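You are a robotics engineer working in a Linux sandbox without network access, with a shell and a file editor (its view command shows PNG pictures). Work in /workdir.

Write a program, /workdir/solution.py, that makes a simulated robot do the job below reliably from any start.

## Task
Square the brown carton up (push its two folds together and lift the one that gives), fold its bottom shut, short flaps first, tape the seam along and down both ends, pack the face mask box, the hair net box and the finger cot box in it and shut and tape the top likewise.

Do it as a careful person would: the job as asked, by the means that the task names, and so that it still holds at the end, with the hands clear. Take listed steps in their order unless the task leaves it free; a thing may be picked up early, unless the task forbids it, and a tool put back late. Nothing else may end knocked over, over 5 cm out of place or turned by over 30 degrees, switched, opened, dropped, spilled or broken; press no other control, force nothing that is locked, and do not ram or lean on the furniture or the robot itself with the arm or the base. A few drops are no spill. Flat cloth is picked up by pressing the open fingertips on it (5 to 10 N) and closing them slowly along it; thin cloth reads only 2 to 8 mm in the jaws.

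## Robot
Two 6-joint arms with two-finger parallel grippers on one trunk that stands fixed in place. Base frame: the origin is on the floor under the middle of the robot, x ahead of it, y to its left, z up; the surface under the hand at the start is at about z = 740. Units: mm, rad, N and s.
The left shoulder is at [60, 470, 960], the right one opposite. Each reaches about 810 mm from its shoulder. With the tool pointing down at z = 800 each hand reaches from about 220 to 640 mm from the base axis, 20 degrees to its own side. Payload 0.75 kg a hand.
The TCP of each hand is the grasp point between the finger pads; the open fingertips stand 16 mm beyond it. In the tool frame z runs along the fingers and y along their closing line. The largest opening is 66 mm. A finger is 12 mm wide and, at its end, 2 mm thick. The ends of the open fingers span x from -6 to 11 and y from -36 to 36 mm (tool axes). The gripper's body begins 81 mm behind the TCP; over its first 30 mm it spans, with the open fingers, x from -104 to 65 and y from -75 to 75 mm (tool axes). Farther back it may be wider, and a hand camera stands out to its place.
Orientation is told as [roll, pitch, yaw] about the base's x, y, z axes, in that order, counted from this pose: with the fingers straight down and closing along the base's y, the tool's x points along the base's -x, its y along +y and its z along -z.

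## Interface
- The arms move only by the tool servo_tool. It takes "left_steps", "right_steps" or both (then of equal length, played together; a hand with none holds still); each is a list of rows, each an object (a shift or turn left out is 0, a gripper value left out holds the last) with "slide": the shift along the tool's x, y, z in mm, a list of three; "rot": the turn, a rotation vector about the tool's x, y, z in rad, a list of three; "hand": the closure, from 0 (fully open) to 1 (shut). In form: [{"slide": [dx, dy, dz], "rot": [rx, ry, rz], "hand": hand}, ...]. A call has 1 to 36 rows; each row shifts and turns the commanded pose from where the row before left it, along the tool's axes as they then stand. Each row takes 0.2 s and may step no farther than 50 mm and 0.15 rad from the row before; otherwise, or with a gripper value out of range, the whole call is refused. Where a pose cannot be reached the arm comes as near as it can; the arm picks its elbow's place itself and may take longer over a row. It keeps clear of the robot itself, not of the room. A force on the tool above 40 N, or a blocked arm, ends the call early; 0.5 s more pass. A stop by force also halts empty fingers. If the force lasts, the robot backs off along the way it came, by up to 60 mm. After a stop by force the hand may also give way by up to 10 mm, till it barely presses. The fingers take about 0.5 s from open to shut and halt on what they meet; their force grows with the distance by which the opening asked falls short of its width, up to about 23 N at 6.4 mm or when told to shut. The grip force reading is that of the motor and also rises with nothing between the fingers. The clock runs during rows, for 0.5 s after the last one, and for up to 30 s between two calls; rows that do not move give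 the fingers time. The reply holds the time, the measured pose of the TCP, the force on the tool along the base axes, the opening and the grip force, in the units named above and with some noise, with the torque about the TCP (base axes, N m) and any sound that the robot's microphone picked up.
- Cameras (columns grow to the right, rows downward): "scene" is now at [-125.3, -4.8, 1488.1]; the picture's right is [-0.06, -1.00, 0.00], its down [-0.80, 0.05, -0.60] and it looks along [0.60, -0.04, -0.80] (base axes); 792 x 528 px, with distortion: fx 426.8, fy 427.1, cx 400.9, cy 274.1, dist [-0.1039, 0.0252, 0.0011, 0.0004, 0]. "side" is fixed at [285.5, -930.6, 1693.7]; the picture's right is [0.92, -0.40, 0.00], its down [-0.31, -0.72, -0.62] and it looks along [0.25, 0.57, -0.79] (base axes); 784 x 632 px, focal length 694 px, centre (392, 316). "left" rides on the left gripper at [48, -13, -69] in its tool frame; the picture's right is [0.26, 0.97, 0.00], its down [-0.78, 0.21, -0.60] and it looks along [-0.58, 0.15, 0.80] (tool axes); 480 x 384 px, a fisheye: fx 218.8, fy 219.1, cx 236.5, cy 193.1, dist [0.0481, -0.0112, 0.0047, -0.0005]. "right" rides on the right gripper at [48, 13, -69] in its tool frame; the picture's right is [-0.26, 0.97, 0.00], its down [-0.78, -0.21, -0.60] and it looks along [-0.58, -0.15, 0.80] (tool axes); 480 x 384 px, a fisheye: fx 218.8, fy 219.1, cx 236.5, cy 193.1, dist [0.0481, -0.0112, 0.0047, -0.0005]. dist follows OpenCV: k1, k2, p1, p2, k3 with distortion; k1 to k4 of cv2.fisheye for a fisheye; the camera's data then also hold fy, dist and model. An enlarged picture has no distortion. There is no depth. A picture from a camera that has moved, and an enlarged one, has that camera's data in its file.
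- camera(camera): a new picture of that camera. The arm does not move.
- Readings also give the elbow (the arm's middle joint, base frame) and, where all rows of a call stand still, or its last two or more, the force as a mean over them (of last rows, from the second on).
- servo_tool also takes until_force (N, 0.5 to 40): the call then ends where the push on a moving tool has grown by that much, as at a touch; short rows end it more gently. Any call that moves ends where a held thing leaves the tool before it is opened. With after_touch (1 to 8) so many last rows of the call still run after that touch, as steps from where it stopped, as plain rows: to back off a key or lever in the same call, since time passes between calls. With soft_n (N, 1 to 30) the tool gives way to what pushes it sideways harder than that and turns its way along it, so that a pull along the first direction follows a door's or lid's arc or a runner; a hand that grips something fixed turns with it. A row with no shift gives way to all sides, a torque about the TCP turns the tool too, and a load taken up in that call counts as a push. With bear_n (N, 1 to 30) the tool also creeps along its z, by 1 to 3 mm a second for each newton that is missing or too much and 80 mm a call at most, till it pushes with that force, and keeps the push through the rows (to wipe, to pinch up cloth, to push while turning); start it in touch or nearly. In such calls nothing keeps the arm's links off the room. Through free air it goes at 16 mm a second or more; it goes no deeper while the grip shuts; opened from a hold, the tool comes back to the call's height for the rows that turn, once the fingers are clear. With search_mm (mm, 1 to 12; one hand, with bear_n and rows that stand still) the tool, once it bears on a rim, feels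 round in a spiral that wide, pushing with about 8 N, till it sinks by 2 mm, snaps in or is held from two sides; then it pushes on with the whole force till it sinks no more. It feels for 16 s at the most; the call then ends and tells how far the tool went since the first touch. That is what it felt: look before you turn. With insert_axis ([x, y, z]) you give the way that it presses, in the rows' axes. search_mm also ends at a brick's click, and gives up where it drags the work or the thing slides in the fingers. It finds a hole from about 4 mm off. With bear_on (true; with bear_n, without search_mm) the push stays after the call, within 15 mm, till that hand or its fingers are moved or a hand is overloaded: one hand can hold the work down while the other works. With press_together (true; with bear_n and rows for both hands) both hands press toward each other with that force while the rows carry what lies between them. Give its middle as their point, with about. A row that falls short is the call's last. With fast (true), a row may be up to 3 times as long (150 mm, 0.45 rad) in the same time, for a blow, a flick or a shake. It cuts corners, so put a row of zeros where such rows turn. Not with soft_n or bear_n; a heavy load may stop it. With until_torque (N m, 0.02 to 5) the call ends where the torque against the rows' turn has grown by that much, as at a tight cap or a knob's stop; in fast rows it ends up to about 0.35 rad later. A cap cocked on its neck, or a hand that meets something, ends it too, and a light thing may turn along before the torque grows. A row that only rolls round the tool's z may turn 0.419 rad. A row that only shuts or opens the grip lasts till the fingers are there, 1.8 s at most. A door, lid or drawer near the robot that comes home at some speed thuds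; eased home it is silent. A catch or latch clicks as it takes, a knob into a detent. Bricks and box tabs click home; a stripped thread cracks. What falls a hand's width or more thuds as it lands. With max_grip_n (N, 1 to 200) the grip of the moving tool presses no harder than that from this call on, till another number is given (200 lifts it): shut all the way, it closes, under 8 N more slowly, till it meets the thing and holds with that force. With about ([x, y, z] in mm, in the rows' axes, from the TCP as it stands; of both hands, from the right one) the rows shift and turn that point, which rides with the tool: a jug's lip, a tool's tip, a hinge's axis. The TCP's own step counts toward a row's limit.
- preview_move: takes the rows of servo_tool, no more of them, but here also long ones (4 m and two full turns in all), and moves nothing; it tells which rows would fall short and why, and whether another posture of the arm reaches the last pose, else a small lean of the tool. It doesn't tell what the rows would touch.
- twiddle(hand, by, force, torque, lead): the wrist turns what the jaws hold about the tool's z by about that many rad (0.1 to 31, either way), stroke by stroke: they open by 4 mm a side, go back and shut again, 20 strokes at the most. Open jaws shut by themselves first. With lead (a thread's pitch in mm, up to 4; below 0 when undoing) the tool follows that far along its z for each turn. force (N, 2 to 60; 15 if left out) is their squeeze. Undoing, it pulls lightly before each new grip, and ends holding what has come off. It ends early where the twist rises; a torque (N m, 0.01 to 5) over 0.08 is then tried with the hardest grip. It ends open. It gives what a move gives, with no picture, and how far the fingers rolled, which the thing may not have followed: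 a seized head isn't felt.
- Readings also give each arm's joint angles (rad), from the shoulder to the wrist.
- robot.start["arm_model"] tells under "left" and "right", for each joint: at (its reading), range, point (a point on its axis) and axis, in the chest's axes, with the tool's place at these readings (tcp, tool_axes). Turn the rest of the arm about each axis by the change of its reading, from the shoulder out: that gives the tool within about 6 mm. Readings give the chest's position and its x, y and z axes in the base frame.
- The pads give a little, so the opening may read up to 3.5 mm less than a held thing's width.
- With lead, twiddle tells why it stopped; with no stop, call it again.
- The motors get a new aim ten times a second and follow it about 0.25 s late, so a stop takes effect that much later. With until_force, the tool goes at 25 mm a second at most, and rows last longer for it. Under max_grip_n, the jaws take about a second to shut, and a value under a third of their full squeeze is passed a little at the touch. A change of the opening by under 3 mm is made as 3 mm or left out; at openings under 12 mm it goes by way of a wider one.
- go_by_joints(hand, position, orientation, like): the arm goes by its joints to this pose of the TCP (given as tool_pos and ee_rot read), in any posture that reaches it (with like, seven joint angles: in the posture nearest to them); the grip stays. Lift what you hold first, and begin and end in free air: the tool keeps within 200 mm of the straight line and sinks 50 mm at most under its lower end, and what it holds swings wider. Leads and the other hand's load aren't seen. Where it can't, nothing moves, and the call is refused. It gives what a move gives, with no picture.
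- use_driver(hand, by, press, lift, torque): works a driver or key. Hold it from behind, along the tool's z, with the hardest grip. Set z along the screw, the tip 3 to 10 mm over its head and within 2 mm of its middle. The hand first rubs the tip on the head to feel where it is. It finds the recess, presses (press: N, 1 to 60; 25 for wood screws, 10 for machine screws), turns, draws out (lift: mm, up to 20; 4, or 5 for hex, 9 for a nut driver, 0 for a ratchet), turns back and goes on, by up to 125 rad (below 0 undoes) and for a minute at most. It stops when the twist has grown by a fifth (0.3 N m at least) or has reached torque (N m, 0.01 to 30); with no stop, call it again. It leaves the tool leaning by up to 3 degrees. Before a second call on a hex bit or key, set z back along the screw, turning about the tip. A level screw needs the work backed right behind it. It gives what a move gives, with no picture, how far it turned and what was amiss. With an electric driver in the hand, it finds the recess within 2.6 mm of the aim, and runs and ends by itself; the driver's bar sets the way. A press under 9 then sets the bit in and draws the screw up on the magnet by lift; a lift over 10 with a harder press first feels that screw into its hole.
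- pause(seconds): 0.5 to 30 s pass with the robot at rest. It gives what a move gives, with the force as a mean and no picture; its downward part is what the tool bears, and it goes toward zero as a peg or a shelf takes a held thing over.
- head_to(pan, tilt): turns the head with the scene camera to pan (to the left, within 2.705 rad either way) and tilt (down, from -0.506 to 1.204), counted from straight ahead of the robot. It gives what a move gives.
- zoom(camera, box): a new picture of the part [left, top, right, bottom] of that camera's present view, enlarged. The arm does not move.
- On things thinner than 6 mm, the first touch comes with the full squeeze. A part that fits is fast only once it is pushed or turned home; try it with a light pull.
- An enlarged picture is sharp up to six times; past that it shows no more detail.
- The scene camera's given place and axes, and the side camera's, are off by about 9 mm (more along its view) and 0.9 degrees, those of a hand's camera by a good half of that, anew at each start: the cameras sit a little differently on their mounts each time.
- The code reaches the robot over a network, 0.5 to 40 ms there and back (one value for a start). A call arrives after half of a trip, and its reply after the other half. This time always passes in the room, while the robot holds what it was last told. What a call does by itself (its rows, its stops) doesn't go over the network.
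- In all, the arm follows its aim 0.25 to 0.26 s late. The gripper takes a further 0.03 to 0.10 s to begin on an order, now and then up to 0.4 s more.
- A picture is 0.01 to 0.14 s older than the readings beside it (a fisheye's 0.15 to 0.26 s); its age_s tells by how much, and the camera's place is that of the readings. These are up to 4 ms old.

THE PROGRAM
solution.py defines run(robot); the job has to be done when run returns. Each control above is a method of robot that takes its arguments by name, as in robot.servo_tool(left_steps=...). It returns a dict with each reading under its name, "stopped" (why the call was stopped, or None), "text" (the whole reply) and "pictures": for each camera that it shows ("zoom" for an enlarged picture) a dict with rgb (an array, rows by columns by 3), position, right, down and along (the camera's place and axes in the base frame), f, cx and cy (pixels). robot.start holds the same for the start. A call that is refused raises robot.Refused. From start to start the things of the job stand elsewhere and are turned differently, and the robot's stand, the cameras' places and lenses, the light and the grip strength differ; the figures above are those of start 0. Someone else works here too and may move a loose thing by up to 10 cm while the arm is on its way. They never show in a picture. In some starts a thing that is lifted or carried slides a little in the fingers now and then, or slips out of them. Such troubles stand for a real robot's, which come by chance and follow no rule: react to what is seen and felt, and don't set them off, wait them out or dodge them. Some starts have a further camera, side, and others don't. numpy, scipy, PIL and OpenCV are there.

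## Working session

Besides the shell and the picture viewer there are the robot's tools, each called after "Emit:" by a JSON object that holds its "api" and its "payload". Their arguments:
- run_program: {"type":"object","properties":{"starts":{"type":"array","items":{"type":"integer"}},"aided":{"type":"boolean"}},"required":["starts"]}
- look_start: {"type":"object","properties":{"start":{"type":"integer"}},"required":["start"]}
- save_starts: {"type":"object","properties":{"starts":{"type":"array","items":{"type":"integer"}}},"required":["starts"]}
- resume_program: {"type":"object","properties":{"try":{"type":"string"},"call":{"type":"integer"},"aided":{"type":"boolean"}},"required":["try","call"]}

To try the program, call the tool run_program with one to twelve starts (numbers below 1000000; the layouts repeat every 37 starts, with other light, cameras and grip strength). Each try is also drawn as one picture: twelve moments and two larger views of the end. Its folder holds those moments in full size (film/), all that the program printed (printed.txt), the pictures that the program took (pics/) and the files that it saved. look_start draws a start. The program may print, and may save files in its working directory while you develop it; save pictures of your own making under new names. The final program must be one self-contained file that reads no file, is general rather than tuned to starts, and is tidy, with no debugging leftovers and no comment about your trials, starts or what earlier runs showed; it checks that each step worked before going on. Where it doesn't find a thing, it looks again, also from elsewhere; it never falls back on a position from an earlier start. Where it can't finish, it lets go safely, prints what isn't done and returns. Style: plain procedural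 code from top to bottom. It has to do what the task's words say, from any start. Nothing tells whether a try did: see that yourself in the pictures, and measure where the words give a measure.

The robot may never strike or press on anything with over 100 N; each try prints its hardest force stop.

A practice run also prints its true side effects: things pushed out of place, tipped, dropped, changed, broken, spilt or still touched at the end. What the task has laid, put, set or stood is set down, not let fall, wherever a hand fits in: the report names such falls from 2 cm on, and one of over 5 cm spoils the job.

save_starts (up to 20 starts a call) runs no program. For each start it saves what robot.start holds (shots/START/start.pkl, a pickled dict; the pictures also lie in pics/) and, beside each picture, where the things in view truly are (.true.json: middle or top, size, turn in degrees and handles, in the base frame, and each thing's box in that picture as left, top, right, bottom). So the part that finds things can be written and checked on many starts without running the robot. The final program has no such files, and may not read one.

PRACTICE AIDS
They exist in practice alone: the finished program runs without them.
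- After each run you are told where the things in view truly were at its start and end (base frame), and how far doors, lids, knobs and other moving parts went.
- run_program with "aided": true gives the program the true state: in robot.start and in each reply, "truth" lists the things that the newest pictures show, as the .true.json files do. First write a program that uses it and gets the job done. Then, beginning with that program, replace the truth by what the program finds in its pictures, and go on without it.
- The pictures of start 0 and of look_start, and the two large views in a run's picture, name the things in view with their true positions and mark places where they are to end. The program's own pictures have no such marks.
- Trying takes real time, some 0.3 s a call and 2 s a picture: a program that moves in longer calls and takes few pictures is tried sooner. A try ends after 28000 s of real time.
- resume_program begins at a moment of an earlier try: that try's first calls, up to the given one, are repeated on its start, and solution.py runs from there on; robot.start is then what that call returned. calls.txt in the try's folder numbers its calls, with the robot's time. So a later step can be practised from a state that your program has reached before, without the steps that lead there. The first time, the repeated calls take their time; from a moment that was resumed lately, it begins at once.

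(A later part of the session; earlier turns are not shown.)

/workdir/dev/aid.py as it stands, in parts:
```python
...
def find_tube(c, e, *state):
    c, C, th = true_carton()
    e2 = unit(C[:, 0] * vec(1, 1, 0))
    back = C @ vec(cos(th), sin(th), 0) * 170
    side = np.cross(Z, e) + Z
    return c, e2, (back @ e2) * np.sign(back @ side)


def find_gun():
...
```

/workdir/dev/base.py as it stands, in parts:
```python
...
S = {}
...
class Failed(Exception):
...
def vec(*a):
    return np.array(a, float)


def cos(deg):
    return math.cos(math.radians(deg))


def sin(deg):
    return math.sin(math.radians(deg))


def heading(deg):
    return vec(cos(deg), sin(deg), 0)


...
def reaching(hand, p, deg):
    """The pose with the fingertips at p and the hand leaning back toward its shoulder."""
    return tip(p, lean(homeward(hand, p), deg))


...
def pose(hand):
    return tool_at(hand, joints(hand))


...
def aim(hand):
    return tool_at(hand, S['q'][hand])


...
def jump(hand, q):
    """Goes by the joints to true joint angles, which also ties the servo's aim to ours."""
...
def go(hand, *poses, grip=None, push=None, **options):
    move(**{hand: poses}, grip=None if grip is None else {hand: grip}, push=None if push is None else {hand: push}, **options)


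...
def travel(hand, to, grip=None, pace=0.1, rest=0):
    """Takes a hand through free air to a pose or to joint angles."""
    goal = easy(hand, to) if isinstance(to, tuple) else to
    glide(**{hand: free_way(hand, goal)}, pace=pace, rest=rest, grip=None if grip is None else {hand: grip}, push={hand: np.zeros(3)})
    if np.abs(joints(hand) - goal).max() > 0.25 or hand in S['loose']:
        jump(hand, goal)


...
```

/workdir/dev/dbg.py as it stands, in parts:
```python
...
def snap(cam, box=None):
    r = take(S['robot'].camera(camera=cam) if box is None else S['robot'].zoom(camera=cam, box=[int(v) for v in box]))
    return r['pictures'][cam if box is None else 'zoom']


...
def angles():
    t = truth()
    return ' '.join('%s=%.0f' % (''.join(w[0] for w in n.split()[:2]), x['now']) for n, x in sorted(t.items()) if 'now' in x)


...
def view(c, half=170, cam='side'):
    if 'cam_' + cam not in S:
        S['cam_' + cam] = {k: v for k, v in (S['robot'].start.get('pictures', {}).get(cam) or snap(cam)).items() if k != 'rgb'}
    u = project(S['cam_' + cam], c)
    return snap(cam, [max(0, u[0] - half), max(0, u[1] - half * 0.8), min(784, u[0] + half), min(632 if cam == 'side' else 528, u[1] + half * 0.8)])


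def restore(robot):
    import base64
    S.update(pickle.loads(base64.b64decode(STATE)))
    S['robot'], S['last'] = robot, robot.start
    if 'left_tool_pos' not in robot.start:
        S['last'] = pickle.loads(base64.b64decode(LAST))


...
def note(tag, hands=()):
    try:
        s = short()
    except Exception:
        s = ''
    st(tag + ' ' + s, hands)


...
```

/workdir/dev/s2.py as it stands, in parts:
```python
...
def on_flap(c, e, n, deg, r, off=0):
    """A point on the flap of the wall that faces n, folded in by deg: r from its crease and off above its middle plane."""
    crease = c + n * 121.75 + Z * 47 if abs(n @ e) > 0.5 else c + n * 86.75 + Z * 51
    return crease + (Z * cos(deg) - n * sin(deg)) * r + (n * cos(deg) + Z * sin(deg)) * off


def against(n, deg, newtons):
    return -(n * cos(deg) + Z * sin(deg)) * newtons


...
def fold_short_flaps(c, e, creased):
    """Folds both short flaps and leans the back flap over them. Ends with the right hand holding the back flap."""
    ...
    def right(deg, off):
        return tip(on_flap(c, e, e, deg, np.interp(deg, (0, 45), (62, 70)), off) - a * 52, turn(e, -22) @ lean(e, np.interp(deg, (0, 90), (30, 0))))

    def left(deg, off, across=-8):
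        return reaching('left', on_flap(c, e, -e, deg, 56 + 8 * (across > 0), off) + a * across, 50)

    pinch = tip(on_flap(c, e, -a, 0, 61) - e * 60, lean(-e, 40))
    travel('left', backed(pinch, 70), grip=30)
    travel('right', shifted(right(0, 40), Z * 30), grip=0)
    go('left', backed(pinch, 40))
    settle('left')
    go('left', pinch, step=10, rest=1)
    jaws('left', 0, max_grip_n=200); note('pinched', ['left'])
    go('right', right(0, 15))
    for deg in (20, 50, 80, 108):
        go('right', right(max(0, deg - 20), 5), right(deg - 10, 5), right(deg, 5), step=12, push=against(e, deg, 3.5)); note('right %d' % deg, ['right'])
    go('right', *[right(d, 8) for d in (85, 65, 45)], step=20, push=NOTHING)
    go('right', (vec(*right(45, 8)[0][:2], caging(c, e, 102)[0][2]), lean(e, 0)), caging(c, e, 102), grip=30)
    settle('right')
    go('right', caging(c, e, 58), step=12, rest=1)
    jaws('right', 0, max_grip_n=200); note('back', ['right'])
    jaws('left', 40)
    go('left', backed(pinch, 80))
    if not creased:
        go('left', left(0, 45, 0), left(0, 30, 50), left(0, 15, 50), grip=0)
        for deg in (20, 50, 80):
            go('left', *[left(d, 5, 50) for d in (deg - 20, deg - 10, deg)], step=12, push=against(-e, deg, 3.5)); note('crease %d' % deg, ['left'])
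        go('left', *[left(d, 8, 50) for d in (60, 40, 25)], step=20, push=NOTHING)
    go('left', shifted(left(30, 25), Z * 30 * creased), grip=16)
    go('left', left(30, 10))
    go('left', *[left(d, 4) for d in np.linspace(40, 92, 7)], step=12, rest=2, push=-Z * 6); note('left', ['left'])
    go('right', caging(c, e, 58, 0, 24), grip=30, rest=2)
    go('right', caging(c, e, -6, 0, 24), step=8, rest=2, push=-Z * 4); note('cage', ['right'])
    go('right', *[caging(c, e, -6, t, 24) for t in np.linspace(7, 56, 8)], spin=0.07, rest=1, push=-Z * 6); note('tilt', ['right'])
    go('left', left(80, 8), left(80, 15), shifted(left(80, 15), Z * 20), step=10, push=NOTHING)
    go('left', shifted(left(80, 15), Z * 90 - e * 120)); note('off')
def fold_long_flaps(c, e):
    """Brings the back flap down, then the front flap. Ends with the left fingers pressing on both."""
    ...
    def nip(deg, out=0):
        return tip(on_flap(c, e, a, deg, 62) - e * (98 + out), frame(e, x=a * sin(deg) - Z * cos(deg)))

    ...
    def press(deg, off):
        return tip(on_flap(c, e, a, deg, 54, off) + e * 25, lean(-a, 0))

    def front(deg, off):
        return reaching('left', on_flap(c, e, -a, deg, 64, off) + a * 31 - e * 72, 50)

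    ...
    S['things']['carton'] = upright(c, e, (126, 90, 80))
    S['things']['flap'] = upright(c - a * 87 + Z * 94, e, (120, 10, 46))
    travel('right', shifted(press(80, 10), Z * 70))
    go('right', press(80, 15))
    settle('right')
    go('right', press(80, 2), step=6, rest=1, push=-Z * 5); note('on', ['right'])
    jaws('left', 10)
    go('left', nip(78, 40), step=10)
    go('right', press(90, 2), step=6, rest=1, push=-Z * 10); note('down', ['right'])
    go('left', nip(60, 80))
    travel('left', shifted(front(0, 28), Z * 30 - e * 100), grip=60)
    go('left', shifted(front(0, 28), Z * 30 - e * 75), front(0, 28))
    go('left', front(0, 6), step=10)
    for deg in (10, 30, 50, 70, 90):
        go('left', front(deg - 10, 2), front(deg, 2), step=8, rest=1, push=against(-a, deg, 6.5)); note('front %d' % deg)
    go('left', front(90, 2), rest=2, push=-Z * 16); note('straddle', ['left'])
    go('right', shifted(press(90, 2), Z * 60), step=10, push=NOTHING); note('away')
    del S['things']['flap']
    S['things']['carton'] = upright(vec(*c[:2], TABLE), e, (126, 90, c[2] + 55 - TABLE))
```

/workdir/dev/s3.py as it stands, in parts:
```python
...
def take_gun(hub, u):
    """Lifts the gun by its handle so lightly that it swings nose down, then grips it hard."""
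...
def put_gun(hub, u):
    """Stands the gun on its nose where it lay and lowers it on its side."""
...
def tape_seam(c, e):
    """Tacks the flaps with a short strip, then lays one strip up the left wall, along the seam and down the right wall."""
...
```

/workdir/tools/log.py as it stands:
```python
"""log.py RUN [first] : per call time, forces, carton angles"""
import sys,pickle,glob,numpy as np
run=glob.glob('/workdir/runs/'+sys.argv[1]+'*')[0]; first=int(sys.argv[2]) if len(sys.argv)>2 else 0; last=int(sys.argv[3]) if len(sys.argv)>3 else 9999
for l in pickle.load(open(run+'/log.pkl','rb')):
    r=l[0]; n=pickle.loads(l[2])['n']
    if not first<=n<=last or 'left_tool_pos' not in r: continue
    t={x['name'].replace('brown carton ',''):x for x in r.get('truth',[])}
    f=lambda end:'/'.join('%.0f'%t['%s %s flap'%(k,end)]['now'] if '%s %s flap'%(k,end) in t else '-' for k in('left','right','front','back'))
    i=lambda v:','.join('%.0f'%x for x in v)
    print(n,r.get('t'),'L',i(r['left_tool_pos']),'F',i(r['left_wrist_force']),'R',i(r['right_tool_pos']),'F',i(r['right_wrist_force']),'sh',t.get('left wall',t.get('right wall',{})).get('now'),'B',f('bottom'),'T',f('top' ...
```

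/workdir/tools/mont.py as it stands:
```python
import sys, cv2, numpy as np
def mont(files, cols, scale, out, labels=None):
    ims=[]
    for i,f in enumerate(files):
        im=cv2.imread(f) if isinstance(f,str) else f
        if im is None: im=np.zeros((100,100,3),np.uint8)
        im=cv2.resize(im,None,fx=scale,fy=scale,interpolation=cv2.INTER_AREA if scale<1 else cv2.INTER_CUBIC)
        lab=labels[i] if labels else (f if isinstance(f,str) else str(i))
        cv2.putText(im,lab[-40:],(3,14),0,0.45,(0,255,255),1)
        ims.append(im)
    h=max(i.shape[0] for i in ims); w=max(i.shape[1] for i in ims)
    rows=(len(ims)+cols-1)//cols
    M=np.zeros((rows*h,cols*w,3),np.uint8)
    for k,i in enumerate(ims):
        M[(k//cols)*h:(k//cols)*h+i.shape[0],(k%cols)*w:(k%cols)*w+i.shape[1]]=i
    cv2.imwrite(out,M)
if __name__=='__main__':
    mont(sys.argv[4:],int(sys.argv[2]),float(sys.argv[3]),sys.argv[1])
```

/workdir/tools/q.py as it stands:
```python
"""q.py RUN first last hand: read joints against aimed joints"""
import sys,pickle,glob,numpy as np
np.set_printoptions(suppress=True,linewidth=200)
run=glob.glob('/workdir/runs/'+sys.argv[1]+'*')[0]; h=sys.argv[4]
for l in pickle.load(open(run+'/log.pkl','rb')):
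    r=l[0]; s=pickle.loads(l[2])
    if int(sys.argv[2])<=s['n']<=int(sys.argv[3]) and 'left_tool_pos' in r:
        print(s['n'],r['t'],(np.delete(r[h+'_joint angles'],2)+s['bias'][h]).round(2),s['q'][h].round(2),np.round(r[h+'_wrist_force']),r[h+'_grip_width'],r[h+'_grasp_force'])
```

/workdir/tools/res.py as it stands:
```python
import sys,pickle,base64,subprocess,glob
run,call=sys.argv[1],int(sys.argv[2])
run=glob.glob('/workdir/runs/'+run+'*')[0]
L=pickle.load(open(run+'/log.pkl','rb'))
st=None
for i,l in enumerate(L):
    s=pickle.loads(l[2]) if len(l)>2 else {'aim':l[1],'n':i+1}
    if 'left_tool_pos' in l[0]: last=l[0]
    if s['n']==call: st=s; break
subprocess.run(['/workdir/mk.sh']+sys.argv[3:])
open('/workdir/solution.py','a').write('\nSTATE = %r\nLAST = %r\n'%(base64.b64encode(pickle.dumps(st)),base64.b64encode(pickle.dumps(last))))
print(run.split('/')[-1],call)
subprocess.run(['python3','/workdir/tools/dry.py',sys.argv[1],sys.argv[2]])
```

Emit:
{"api": "resume_program", "payload": {"try": "runs/074_start11", "call": 277, "aided": true}}

```text
start 11: the program ran to its end; ended at 575 s after 65 calls; force stops 0; side effects: carton back top is still touched; carton front top is still touched; picture: runs/076_start11/film.png
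truly, at the start (base frame, mm): brown carton middle [353.0, -135.0, 742.0], turned -90.0 degrees; face mask box middle [528.0, 151.0, 765.0], turned -90.0 degrees; brown carton inside top [308.0, -135.0, 828.0], turned -90.0 degrees; hair net box middle [440.0, 151.0, 763.0], turned -90.0 degrees; finger cot box middle [354.0, 151.0, 761.0], turned -90.0 degrees; order tray middle [440.0, 151.0, 745.0], turned -90.0 degrees; brown carton back wall middle [353.0, -305.0, 752.0], turned to 178.0 degrees (shut 90.0, open 0.0); brown carton left wall middle [353.0, -100.0, 749.0], turned to 2.0 degrees (shut 90.0, open 0.0); brown carton back top flap middle [447.0, -305.0, 752.0], turned to 0.0 degrees (shut 90.0, open 0.0); brown carton back bottom flap middle [259.0, -305.0, 752.0], turned to 0.0 degrees (shut 90.0, open 0.0); brown carton right wall middle [353.0, -340.0, 745.0], turned to 2.0 degrees (shut 90.0, open 0.0); brown carton front top flap middle [447.0, -135.0, 742.0], turned to 0.0 degrees (shut 90.0, open 0.0); brown carton front bottom flap middle [259.0, -135.0, 742.0], turned to 0.0 degrees (shut 90.0, open 0.0); brown carton left top flap middle [443.0, -100.0, 749.0], turned to 0.0 degrees (shut 90.0, open 0.0); brown carton left bottom flap middle [263.0, -100.0, 749.0], turned to 0.0 degrees (shut 90.0, open 0.0); brown carton right top flap middle [443.0, -340.0, 745.0], turned to -0.0 degrees (shut 90.0, open 0.0)
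truly, at the end (base frame, mm): brown carton middle [476.0, -181.0, 792.0], turned -74.0 degrees; face mask box middle [378.0, -158.0, 768.0], turned -75.0 degrees; hair net box middle [383.0, -155.0, 808.0], turned -75.0 degrees; finger cot box middle [422.0, -255.0, 764.0], turned 106.0 degrees; brown carton left top flap middle [373.0, -132.0, 839.0], turned to 90.0 degrees (shut 90.0, open 0.0); brown carton left wall middle [359.0, -91.0, 792.0], turned to 87.7 degrees (shut 90.0, open 0.0); brown carton front top flap middle [434.0, -193.0, 843.0], turned to 90.3 degrees (shut 90.0, open 0.0); brown carton back top flap middle [352.0, -223.0, 843.0], turned to 90.3 degrees (shut 90.0, open 0.0); brown carton right top flap middle [414.0, -284.0, 839.0], turned to 90.0 degrees (shut 90.0, open 0.0); brown carton back wall middle [311.0, -235.0, 792.0], turned to 92.3 degrees (shut 90.0, open 0.0); brown carton front bottom flap middle [434.0, -193.0, 742.0], turned to 90.0 degrees (shut 90.0, open 0.0); brown carton back bottom flap middle [352.0, -223.0, 742.0], turned to 90.0 degrees (shut 90.0, open 0.0); brown carton right wall middle [427.0, -325.0, 792.0], turned to 87.7 degrees (shut 90.0, open 0.0); brown carton right bottom flap middle [414.0, -284.0, 745.0], turned to 89.7 degrees (shut 90.0, open 0.0); order tray middle [440.0, 151.0, 745.0], turned -90.0 degrees; red tape gun middle [360.0, -555.0, 769.0], turned -1.0 degrees
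truly, parts that move: brown carton back wall turns from 90 (shut) to 0 (open) degrees: 178 at the start, 92.3 to 178 on the way, 92.3 at the end; brown carton left wall turns from 90 (shut) to 0 (open) degrees: 2 at the start, 2 to 87.7 on the way, 87.7 at the end; brown carton back top flap turns from 90 (shut) to 0 (open) degrees: 0 at the start, 0 to 90.3 on the way, 90.3 at the end; brown carton back bottom flap turns from 90 (shut) to 0 (open) degrees: 0 at the start, 0 to 90.2 on the way, 90 at the end; brown carton right wall turns from 90 (shut) to 0 (open) degrees: 2 at the start, 2 to 87.7 on the way, 87.7 at the end; brown carton front top flap turns from 90 (shut) to 0 (open) degrees: 0 at the start, -0.3 to 90.3 on the way, 90.3 at the end; brown carton front bottom flap turns from 90 (shut) to 0 (open) degrees: 0 at the start, 0 to 90.2 on the way, 90 at the end; brown carton left top flap turns from 90 (shut) to 0 (open) degrees: 0 at the start, 0 to 97.1 on the way, 90 at the end
285 pinched c[387 -210 792] yaw-69 sh88 B90/90/90/90 T0/-0/0/1 | l p[280 -174 917] e[-1 2 -1] r0.3 F[-4 10 0] w3
287 right 20 c[387 -210 792] yaw-69 sh88 B90/90/90/90 T0/18/0/1 | r p[383 -332 916] e[2 -5 -1] r0.4 F[8 -3 0] w0
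288 right 50 c[387 -210 792] yaw-69 sh88 B90/90/90/90 T0/47/0/1 | r p[372 -300 904] e[2 -5 1] r0.5 F[2 -5 3] w0
289 right 80 c[387 -210 792] yaw-69 sh88 B90/90/90/90 T0/76/0/0 | r p[364 -281 874] e[2 -6 3] r0.7 F[1 -3 7] w0
290 right 108 c[387 -210 792] yaw-69 sh88 B90/90/90/90 T0/107/0/0 | r p[364 -277 839] e[2 -3 2] r0.6 F[1 -1 5] w0
295 back c[388 -210 792] yaw-69 sh88 B90/90/90/90 T0/87/-0/0 | r p[490 -235 921] e[2 -1 3] r0.6 F[3 0 6] w2
299 crease 20 c[388 -210 792] yaw-69 sh88 B90/90/90/90 T18/87/-0/0 | l p[394 -80 910] e[3 6 -3] r0.7 F[-4 11 2] w0
300 crease 50 c[388 -210 792] yaw-69 sh88 B90/90/90/90 T49/86/-0/0 | l p[405 -106 894] e[4 6 -3] r0.6 F[-6 9 4] w0
301 crease 80 c[388 -210 792] yaw-69 sh88 B90/90/90/90 T86/86/-0/0 | l p[411 -120 863] e[5 7 -4] r0.8 F[-4 8 5] w0
305 left c[388 -210 792] yaw-69 sh88 B90/90/90/90 T97/85/0/0 | l p[355 -138 853] e[4 3 0] r0.5 F[-2 2 7] w16
307 cage c[388 -210 792] yaw-69 sh88 B90/90/90/90 T97/92/0/0 | r p[479 -239 856] e[0 -1 3] r0.3 F[-2 -3 7] w30
308 tilt c[387 -211 792] yaw-69 sh88 B90/90/90/90 T97/112/46/0 | r p[474 -234 847] e[-2 8 6] r1.3 F[-3 2 15] w31
310 off c[387 -211 792] yaw-69 sh88 B90/90/90/90 T89/112/46/0
318 nip c[388 -211 792] yaw-69 sh88 B90/90/90/90 T89/113/47/0 | l p[387 -87 886] e[-1 2 -5] r0.5 F[-3 4 1] w3
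320 out c[388 -212 792] yaw-70 sh88 B90/90/90/90 T89/84/42/0
321 rolled c[389 -211 792] yaw-69 sh88 B90/90/90/90 T89/88/75/0 | l p[374 -92 861] e[5 3 4] r1.0 F[-2 4 5] w3
325 on c[389 -212 792] yaw-69 sh88 B90/90/90/90 T90/89/78/0 | r p[431 -222 874] e[1 -1 3] r0.4 F[2 0 11] w40
328 down c[384 -204 792] yaw-69 sh88 B90/90/90/90 T90/90/90/0 | r p[424 -215 861] e[-5 7 0] r0.7 F[1 3 9] w40
333 front 10 c[393 -208 792] yaw-74 sh88 B90/90/90/90 T90/90/90/9
334 front 30 c[393 -208 792] yaw-74 sh88 B90/90/90/90 T90/90/90/13
335 front 50 c[393 -208 792] yaw-74 sh88 B90/90/90/90 T90/90/90/20
336 front 70 c[393 -208 792] yaw-74 sh88 B90/90/90/90 T90/90/90/30
337 front 90 c[393 -208 792] yaw-74 sh88 B90/90/90/90 T90/90/90/48
338 straddle c[393 -208 792] yaw-74 sh88 B90/90/90/90 T90/90/90/75 | l p[339 -146 867] e[-26 -15 9] r2.3 F[1 -9 19] w61
339 away c[393 -208 792] yaw-74 sh88 B90/90/90/90 T90/90/90/90
```

```bash
cd /workdir && python3 tools/log.py 076 325 340 | cut -c1-200; python3 tools/q.py 076 330 339 left; python3 tools/log.py 063 104 118 | cut -c1-200
```

```text
325 554.2 L 359,-96,859 F 0,-1,-0 R 432,-222,873 F 2,0,11 sh 87.7 B 90/90/90/90 T 90/89/78/0
326 555.1 L 360,-95,863 F -2,6,5 R 432,-222,873 F -1,-2,10 sh 87.7 B 90/90/90/90 T 90/89/78/0
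327 556.7 L 341,-58,851 F 3,-4,-5 R 426,-215,871 F -1,1,5 sh 87.7 B 90/90/90/90 T 90/89/81/0
328 557.8 L 341,-58,851 F 2,-5,-5 R 425,-216,861 F 1,3,9 sh 87.7 B 90/90/90/90 T 90/90/90/0
329 559.0 L 335,-18,872 F 2,-3,-4 R 425,-216,861 F 2,3,12 sh 87.7 B 90/90/90/90 T 90/90/90/0
330 562.0 L 241,-70,941 F -0,-1,-3 R 425,-216,861 F 1,3,12 sh 87.7 B 90/90/90/90 T 90/90/90/0
331 563.3 L 273,-164,919 F -2,7,1 R 425,-216,861 F 1,3,11 sh 87.7 B 90/90/90/90 T 90/90/90/0
332 564.6 L 293,-157,919 F -2,4,0 R 425,-216,861 F 1,2,11 sh 87.7 B 90/90/90/90 T 90/90/90/0
333 565.9 L 315,-149,919 F -8,7,3 R 431,-222,861 F 4,2,8 sh 87.7 B 90/90/90/90 T 90/90/90/9
334 567.5 L 320,-150,915 F -7,2,6 R 431,-222,861 F 4,1,8 sh 87.7 B 90/90/90/90 T 90/90/90/13
335 569.0 L 322,-150,904 F -8,-2,10 R 431,-222,861 F 4,2,10 sh 87.7 B 90/90/90/90 T 90/90/90/20
336 570.5 L 325,-152,891 F -7,-1,13 R 431,-222,861 F 4,2,9 sh 87.7 B 90/90/90/90 T 90/90/90/30
337 572.1 L 328,-154,879 F -5,-1,17 R 431,-222,861 F 4,1,10 sh 87.7 B 90/90/90/90 T 90/90/90/48
338 573.2 L 332,-150,869 F 1,-9,19 R 431,-222,861 F 4,1,9 sh 87.7 B 90/90/90/90 T 90/90/90/75
339 575.0 L 362,-133,864 F 1,-3,20 R 429,-224,917 F -0,-1,-4 sh 87.7 B 90/90/90/90 T 90/90/90/90
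330 562.0 [ 1.24  0.35  1.75 -0.06  0.19  0.06] [ 1.24  0.33  1.74 -0.02  0.19  0.03] [-0. -1. -3.] 59.7 0.0
331 563.3 [ 1.23  0.68  1.26  0.01  0.34 -0.01] [ 1.24  0.69  1.25 -0.    0.34  0.  ] [-2.  7.  1.] 59.7 0.1
332 564.6 [ 1.2   0.68  1.26 -0.    0.34 -0.  ] [ 1.2   0.69  1.25 -0.    0.34  0.  ] [-2.  4.  0.] 59.7 0.1
333 565.9 [ 1.17  0.68  1.26 -0.    0.33  0.  ] [ 1.18  0.69  1.25 -0.    0.33 -0.  ] [-8.  7.  3.] 60.4 2.2
334 567.5 [ 1.16  0.69  1.26  0.01  0.31 -0.01] [ 1.15  0.7   1.25 -0.    0.32 -0.  ] [-7.  2.  6.] 60.7 2.9
335 569.0 [1.16 0.72 1.26 0.01 0.29 0.01] [ 1.13  0.73  1.25  0.    0.29 -0.  ] [-8. -2. 10.] 60.7 3.8
336 570.5 [ 1.16  0.74  1.26 -0.02  0.25  0.04] [ 1.11  0.76  1.26 -0.    0.25 -0.  ] [-7. -1. 13.] 61.1 3.7
337 572.1 [1.15 0.77 1.26 0.02 0.2  0.  ] [ 1.1   0.8   1.26 -0.    0.21  0.  ] [-5. -1. 17.] 60.7 3.1
338 573.2 [ 1.15  0.78  1.27 -0.    0.2   0.03] [ 1.1   0.8   1.26  0.    0.21 -0.  ] [ 1. -9. 19.] 61.4 6.1
339 575.0 [ 1.09  0.79  1.27 -0.02  0.2   0.02] [ 1.1   0.8   1.26  0.    0.21 -0.  ] [ 1. -3. 20.] 59.7 0.1
104 165.7 L 345,-98,944 F 2,-3,1 R 423,-219,957 F 2,3,12 sh 87.7 B 89/90/-1/78 T 0/-0/1/-0
105 166.9 L 345,-98,946 F 0,-1,0 R 423,-219,955 F 2,1,8 sh 87.7 B 89/90/-1/80 T 0/-0/1/-0
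106 168.4 L 328,-62,939 F 2,-6,-3 R 423,-219,954 F 3,2,6 sh 87.7 B 89/90/-1/81 T 0/-0/1/-0
107 169.6 L 328,-61,940 F 2,-4,-4 R 422,-220,945 F 4,2,14 sh 87.7 B 90/90/-1/90 T 0/-0/1/-0
108 170.7 L 320,-23,959 F 1,-4,-3 R 422,-220,945 F 3,2,13 sh 87.7 B 90/90/-1/90 T 0/-0/1/-0
109 173.7 L 226,-79,1028 F 0,0,-3 R 422,-220,945 F 1,2,13 sh 87.7 B 90/90/-1/90 T 0/-0/1/-0
110 175.0 L 263,-170,1007 F -3,8,-1 R 422,-220,945 F 2,2,14 sh 87.7 B 90/90/-1/90 T 0/-0/1/-0
111 176.2 L 285,-163,1006 F 1,-4,-0 R 422,-220,945 F 2,2,13 sh 87.7 B 90/90/-1/90 T 0/-0/1/-0
112 177.5 L 299,-157,1006 F -5,-6,2 R 423,-219,945 F 4,3,12 sh 87.7 B 90/90/10/90 T 0/-0/0/1
113 179.1 L 312,-152,1002 F -6,-4,4 R 423,-219,945 F 4,3,13 sh 87.8 B 90/90/23/90 T 0/-0/-0/1
114 180.6 L 333,-143,986 F -4,-2,6 R 423,-219,945 F 3,2,12 sh 87.8 B 90/90/50/90 T 0/-0/-0/1
115 182.1 L 345,-136,964 F -1,-0,6 R 423,-219,945 F 2,3,12 sh 87.8 B 90/90/75/90 T 0/-0/-0/1
116 183.8 L 354,-135,948 F -0,-1,10 R 422,-220,945 F 3,2,13 sh 87.8 B 90/90/90/90 T 0/-0/0/0
117 184.9 L 354,-134,948 F 2,-5,18 R 422,-220,945 F 3,1,12 sh 87.8 B 90/90/90/90 T 0/-0/0/0
118 186.6 L 354,-134,948 F 2,-4,21 R 421,-221,1000 F 0,-0,-3 sh 87.8 B 90/90/90/90 T 0/-0/2/-1
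```

View /workdir/runs/076_start11/film.png

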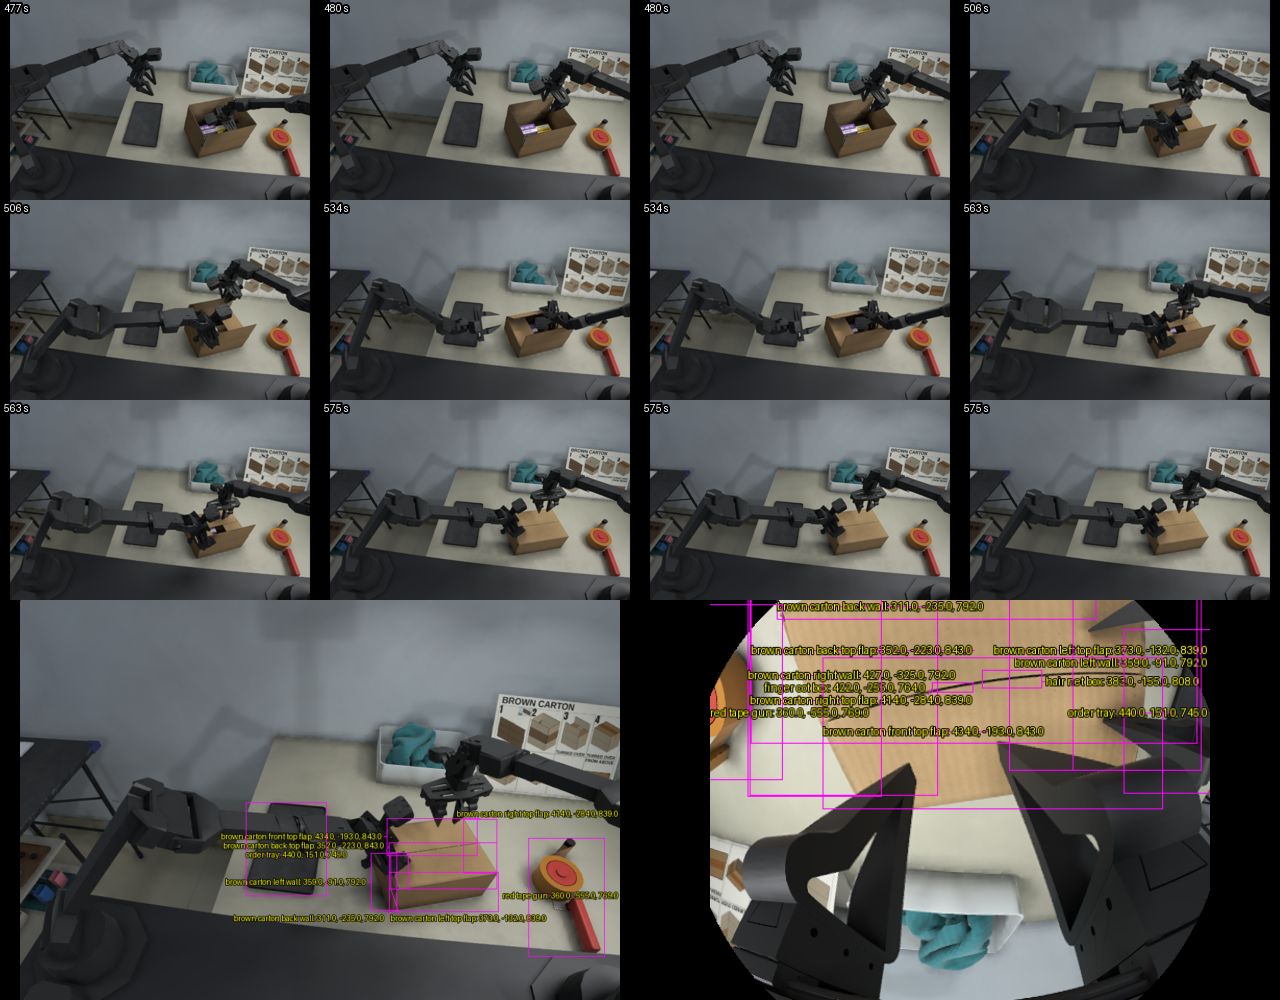

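```bash
cd /workdir && python3 - <<'E'
s=open('dev/s2.py').read()
s=s.replace("""def against(n, deg, newtons):
    return -(n * cos(deg) + Z * sin(deg)) * newtons
""","""def swing_flap(hand, place, n, angles, newtons, most):
    \"\"\"Pushes the flap of the wall that faces n through the angles, with more force where the hand lags behind.\"\"\"
    for first, deg in zip(angles, angles[1:]):
        way = -n * cos(deg) - Z * sin(deg)
        go(hand, *[place(d) for d in np.linspace(first, deg, 3)], step=10, rest=1, push=way * newtons)
        for _ in range(4):
            lag = (aim(hand)[0] - pose(hand)[0]) @ way
            if lag < 5 or newtons >= most:
                break
            newtons = min(most, newtons + 0.25 * lag)
            go(hand, aim(hand), rest=1, push=way * newtons)
        newtons += 0.25 * min(lag, 0); note('swing %d %.1f lag %.0f' % (deg, newtons, lag))
        if lag > 15:
            raise Failed('a flap does not fold')
""")
s=s.replace("""    for deg in (20, 50, 80, 108):
        go('right', right(max(0, deg - 20), 5), right(deg - 10, 5), right(deg, 5), step=12, push=against(e, deg, 3.5)); note('right %d' % deg, ['right'])
""","""    swing_flap('right', lambda deg: right(deg, 5), e, (0, 20, 50, 80, 108), 4, 9)
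""")
s=s.replace("""        for deg in (20, 50, 80):
            go('left', *[left(d, 5, 50) for d in (deg - 20, deg - 10, deg)], step=12, push=against(-e, deg, 3.5)); note('crease %d' % deg, ['left'])
""","""        swing_flap('left', lambda deg: left(deg, 5, 50), -e, (0, 20, 50, 78), 3.5, 9)
""")
s=s.replace("""    for deg in (10, 30, 50, 70, 90):
        go('left', front(deg - 10, 2), front(deg, 2), step=8, rest=1, push=against(-a, deg, 6.5)); note('front %d' % deg)
""","""    swing_flap('left', lambda deg: front(deg, 2), -a, (0, 12, 30, 50, 70, 86), 6.5, 13)
""")
s=s.replace("on_flap(c, e, -a, deg, 64, off)","on_flap(c + slid, e, -a, deg, np.interp(deg, (40, 90), (70, 62)), off)")
s=s.replace("on_flap(c, e, a, deg, 54, off) + e * 25","on_flap(c, e, a, deg, 54, off) + e * 5")
s=s.replace("""    go('right', press(90, 2), step=6, rest=1, push=-Z * 10); note('down', ['right'])
""","""    go('right', press(90, 2), step=6, rest=1, push=-Z * 17); note('down', ['right'])
    slid = (pose('right')[0] - aim('right')[0]) * vec(1, 1, 0)
""")
s=s.replace("- e * (98 + out)","- e * (101 + out)")
open('dev/s2.py','w').write(s)
E
cat > dev/t2.py <<'E'

def test(robot):
    restore(robot); snap("scene"); jump('right', S['q']['right'])
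    c, e, _ = find_tube(vec(380, -180, 830), heading(-68))
    fold_short_flaps(c, e, False)
    if 'DRY' not in globals():
        c, e, _ = find_tube(c, e)
    fold_long_flaps(c, e)
    if 'DRY' not in globals():
        snap('scene'); c, e, _ = find_tube(c, e)
    hub, u = find_gun()
    take_gun(hub, u)
    tape_seam(c, e)
    put_gun(hub, u)
    travel('left', reaching('left', vec(330, 150, 1050), 20))
    view(c, 110); view(c, 110, 'scene')
E
python3 tools/res.py 074 277 dev/aid.py dev/s1.py dev/s2.py dev/s3.py dev/s4.py dev/t2.py 2>&1
```

```text
DRY call 358 left jump [ 1.13  0.71  1.25 -0.02  0.23 -0.05] [ 1.08  0.72  1.25  0.41  0.26 -0.57]
dry ok 114 calls 202 s
074_start11 277
```

Emit:
{"api": "resume_program", "payload": {"try": "runs/074_start11", "call": 277, "aided": true}}

```text
start 11: the program ran to its end; ended at 694 s after 119 calls; force stops 0; side effects: none; picture: runs/077_start11/film.png
truly, at the start (base frame, mm): brown carton middle [353.0, -135.0, 742.0], turned -90.0 degrees; face mask box middle [528.0, 151.0, 765.0], turned -90.0 degrees; brown carton inside top [308.0, -135.0, 828.0], turned -90.0 degrees; hair net box middle [440.0, 151.0, 763.0], turned -90.0 degrees; finger cot box middle [354.0, 151.0, 761.0], turned -90.0 degrees; order tray middle [440.0, 151.0, 745.0], turned -90.0 degrees; brown carton back wall middle [353.0, -305.0, 752.0], turned to 178.0 degrees (shut 90.0, open 0.0); brown carton left wall middle [353.0, -100.0, 749.0], turned to 2.0 degrees (shut 90.0, open 0.0); brown carton back top flap middle [447.0, -305.0, 752.0], turned to 0.0 degrees (shut 90.0, open 0.0); brown carton back bottom flap middle [259.0, -305.0, 752.0], turned to 0.0 degrees (shut 90.0, open 0.0); brown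 carton right wall middle [353.0, -340.0, 745.0], turned to 2.0 degrees (shut 90.0, open 0.0); brown carton front top flap middle [447.0, -135.0, 742.0], turned to 0.0 degrees (shut 90.0, open 0.0); brown carton front bottom flap middle [259.0, -135.0, 742.0], turned to 0.0 degrees (shut 90.0, open 0.0); brown carton left top flap middle [443.0, -100.0, 749.0], turned to 0.0 degrees (shut 90.0, open 0.0); brown carton left bottom flap middle [263.0, -100.0, 749.0], turned to 0.0 degrees (shut 90.0, open 0.0); brown carton right top flap middle [443.0, -340.0, 745.0], turned to -0.0 degrees (shut 90.0, open 0.0)
truly, at the end (base frame, mm): brown carton middle [468.0, -179.0, 792.0], turned -70.0 degrees; face mask box middle [369.0, -163.0, 768.0], turned -70.0 degrees; hair net box middle [374.0, -160.0, 808.0], turned -71.0 degrees; red tape gun middle [352.0, -559.0, 769.0], turned -2.0 degrees; brown carton right wall middle [431.0, -326.0, 792.0], turned to 87.7 degrees (shut 90.0, open 0.0); brown carton right top flap middle [414.0, -286.0, 839.0], turned to 90.0 degrees (shut 90.0, open 0.0); order tray middle [440.0, 151.0, 745.0], turned -90.0 degrees; brown carton back wall middle [308.0, -245.0, 792.0], turned to 92.3 degrees (shut 90.0, open 0.0); brown carton right bottom flap middle [414.0, -286.0, 745.0], turned to 89.7 degrees (shut 90.0, open 0.0); brown carton back top flap middle [348.0, -230.0, 843.0], turned to 90.2 degrees (shut 90.0, open 0.0); brown carton left top flap middle [362.0, -138.0, 839.0], turned to 90.0 degrees (shut 90.0, open 0.0); brown carton left wall middle [346.0, -98.0, 792.0], turned to 87.7 degrees (shut 90.0, open 0.0); brown carton back bottom flap middle [348.0, -230.0, 742.0], turned to 90.0 degrees (shut 90.0, open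 0.0); brown carton front top flap middle [428.0, -194.0, 843.0], turned to 90.3 degrees (shut 90.0, open 0.0); brown carton front bottom flap middle [428.0, -194.0, 742.0], turned to 90.0 degrees (shut 90.0, open 0.0)
truly, parts that move: brown carton back wall turns from 90 (shut) to 0 (open) degrees: 178 at the start, 92.3 to 178 on the way, 92.3 at the end; brown carton left wall turns from 90 (shut) to 0 (open) degrees: 2 at the start, 2 to 87.7 on the way, 87.7 at the end; brown carton back top flap turns from 90 (shut) to 0 (open) degrees: 0 at the start, 0 to 90.3 on the way, 90.2 at the end; brown carton back bottom flap turns from 90 (shut) to 0 (open) degrees: 0 at the start, 0 to 90.2 on the way, 90 at the end; brown carton right wall turns from 90 (shut) to 0 (open) degrees: 2 at the start, 2 to 87.7 on the way, 87.7 at the end; brown carton front top flap turns from 90 (shut) to 0 (open) degrees: 0 at the start, -0.2 to 90.3 on the way, 90.3 at the end; brown carton front bottom flap turns from 90 (shut) to 0 (open) degrees: 0 at the start, 0 to 90.2 on the way, 90 at the end; brown carton left top flap turns from 90 (shut) to 0 (open) degrees: 0 at the start, 0 to 97.3 on the way, 90 at the end
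 off c[387 -211 792] yaw-69 sh88 B90/90/90/90 T89/112/46/0
319 nip c[388 -211 792] yaw-69 sh88 B90/90/90/90 T89/113/46/0 | l p[385 -83 885] e[-1 3 -5] r0.7 F[-2 2 1] w3
321 out c[388 -212 792] yaw-70 sh88 B90/90/90/90 T89/84/42/0
322 rolled c[389 -212 792] yaw-70 sh88 B90/90/90/90 T89/88/75/0 | l p[372 -89 860] e[4 4 3] r0.9 F[-2 5 5] w3
326 on c[389 -212 792] yaw-70 sh88 B90/90/90/90 T90/89/78/0 | r p[424 -203 874] e[1 0 3] r0.4 F[1 0 9] w40
329 down c[388 -212 792] yaw-70 sh88 B90/90/90/90 T90/90/90/0 | r p[421 -203 861] e[-1 0 0] r0.2 F[4 2 17] w40
334 swing 12 6.5 lag -0 c[388 -212 792] yaw-70 sh88 B90/90/90/90 T90/90/90/12
335 swing 30 6.5 lag 4 c[388 -212 792] yaw-70 sh88 B90/90/90/90 T90/90/90/28
336 swing 50 6.2 lag -1 c[388 -212 792] yaw-70 sh88 B90/90/90/90 T90/90/90/54
337 swing 70 4.7 lag -6 c[388 -212 792] yaw-70 sh88 B90/90/90/90 T90/90/90/79
338 swing 86 4.7 lag 1 c[388 -212 792] yaw-70 sh88 B90/90/90/90 T90/90/90/90
339 straddle c[388 -212 792] yaw-70 sh88 B90/90/90/90 T90/90/90/90 | l p[367 -129 863] e[5 3 5] r0.8 F[2 -1 20] w60
340 away c[388 -212 792] yaw-70 sh88 B90/90/90/90 T90/90/90/90
346 gripped c[388 -212 792] yaw-70 sh88 B90/90/90/90 T90/90/90/90 | r p[281 -571 778] e[-2 0 0] r0.2 F[-1 0 5] w22
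349 hard c[388 -212 792] yaw-70 sh88 B90/90/90/90 T90/90/90/90 | r p[423 -573 1023] e[0 -1 -1] r0.4 F[5 0 -3] w22
gun th-46 psi0 tcp[-136.  -25.   -5.]
gun th-46 psi0 tcp[-135.  -27.   -5.]
353 -40 28 > -33 1 25 th-46 psi-0 c 0 0
[rip]354 -40 4 > -46 4 16 th-46 psi2 c 0 0
[rip, rip, rip, rip]355 95 4 > 81 1 16 th-46 psi3 c 0 0
[snap]358 L up c[388 -212 792] yaw-70 sh88 B90/90/90/90 T90/90/90/90
364 brace c[388 -212 792] yaw-70 sh88 B90/90/90/90 T90/90/90/90 | l p[414 -99 863] e[-1 0 4] r0.5 F[5 -5 24] w32
gun th-46 psi-0 tcp[-143.  -29.   -5.]
368 -148 -32 > -148 0 -36 th-45 psi-0 c 0 0
[rip]369 -124 -32 > -140 -2 -43 th-46 psi6 c 0 0
[rip, rip]370 -124 -2 > -140 -4 -17 th-46 psi6 c 0 0
373 -104 35 > -109 2 32 th-46 psi1 c 0 0
[rip]374 -104 11 > -109 2 14 th-47 psi1 c 0 0
[rip, rip, rip, rip][rip, rip, rip]376 126 11 > 128 -4 9 th-46 psi1 c 0 0
gun th-46 psi0 tcp[-142.  -26.   -4.]
381 160 -2 > 162 -3 2 th-46 psi-0 c 0 0
382 136 -2 > 138 -3 -5 th-46 psi-1 c 0 0
[rip, rip]383 136 -38 > 137 -4 -37 th-46 psi-1 c 0 0
[snap]388 nose c[388 -212 792] yaw-70 sh88 B90/90/90/90 T90/90/90/90 | r p[374 -573 990] e[-1 -2 4] r0.6 F[1 0 0] w22
390 laid c[388 -212 792] yaw-70 sh88 B90/90/90/90 T90/90/90/90 | r p[254 -572 781] e[-3 -2 4] r0.3 F[-5 1 4] w22
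```

```bash
cd /workdir; cat tools/sh.py; ls runs/077_start11/pics | tail -8; python3 tools/mont.py view/m.png 2 0.9 $(ls runs/077_start11/pics/*zoom.png | tail -2)
```

```text
import glob,cv2,sys
exec(open('/workdir/tools/mont.py').read().split("if __name__")[0])
run,cols,w=sys.argv[1],int(sys.argv[2]),int(sys.argv[3])
fs=[f for f in sorted(glob.glob(f'/workdir/runs/{run}*/pics/*.png')) if not f.split('/')[-1].startswith('000') and (len(sys.argv)<5 or any(k in f.split('/')[-1] for k in sys.argv[4:]))]
ims=[cv2.imread(x) for x in fs]
mont([cv2.resize(i,(w,int(w*i.shape[0]/i.shape[1])),interpolation=cv2.INTER_AREA) for i in ims],cols,1,'/workdir/view/m.png',[f.split('/')[-1] for f in fs]); print(len(fs))
438_scene.json
438_scene.png
453_zoom.json
453_zoom.png
454_scene.json
454_scene.png
455_zoom.json
455_zoom.png
```

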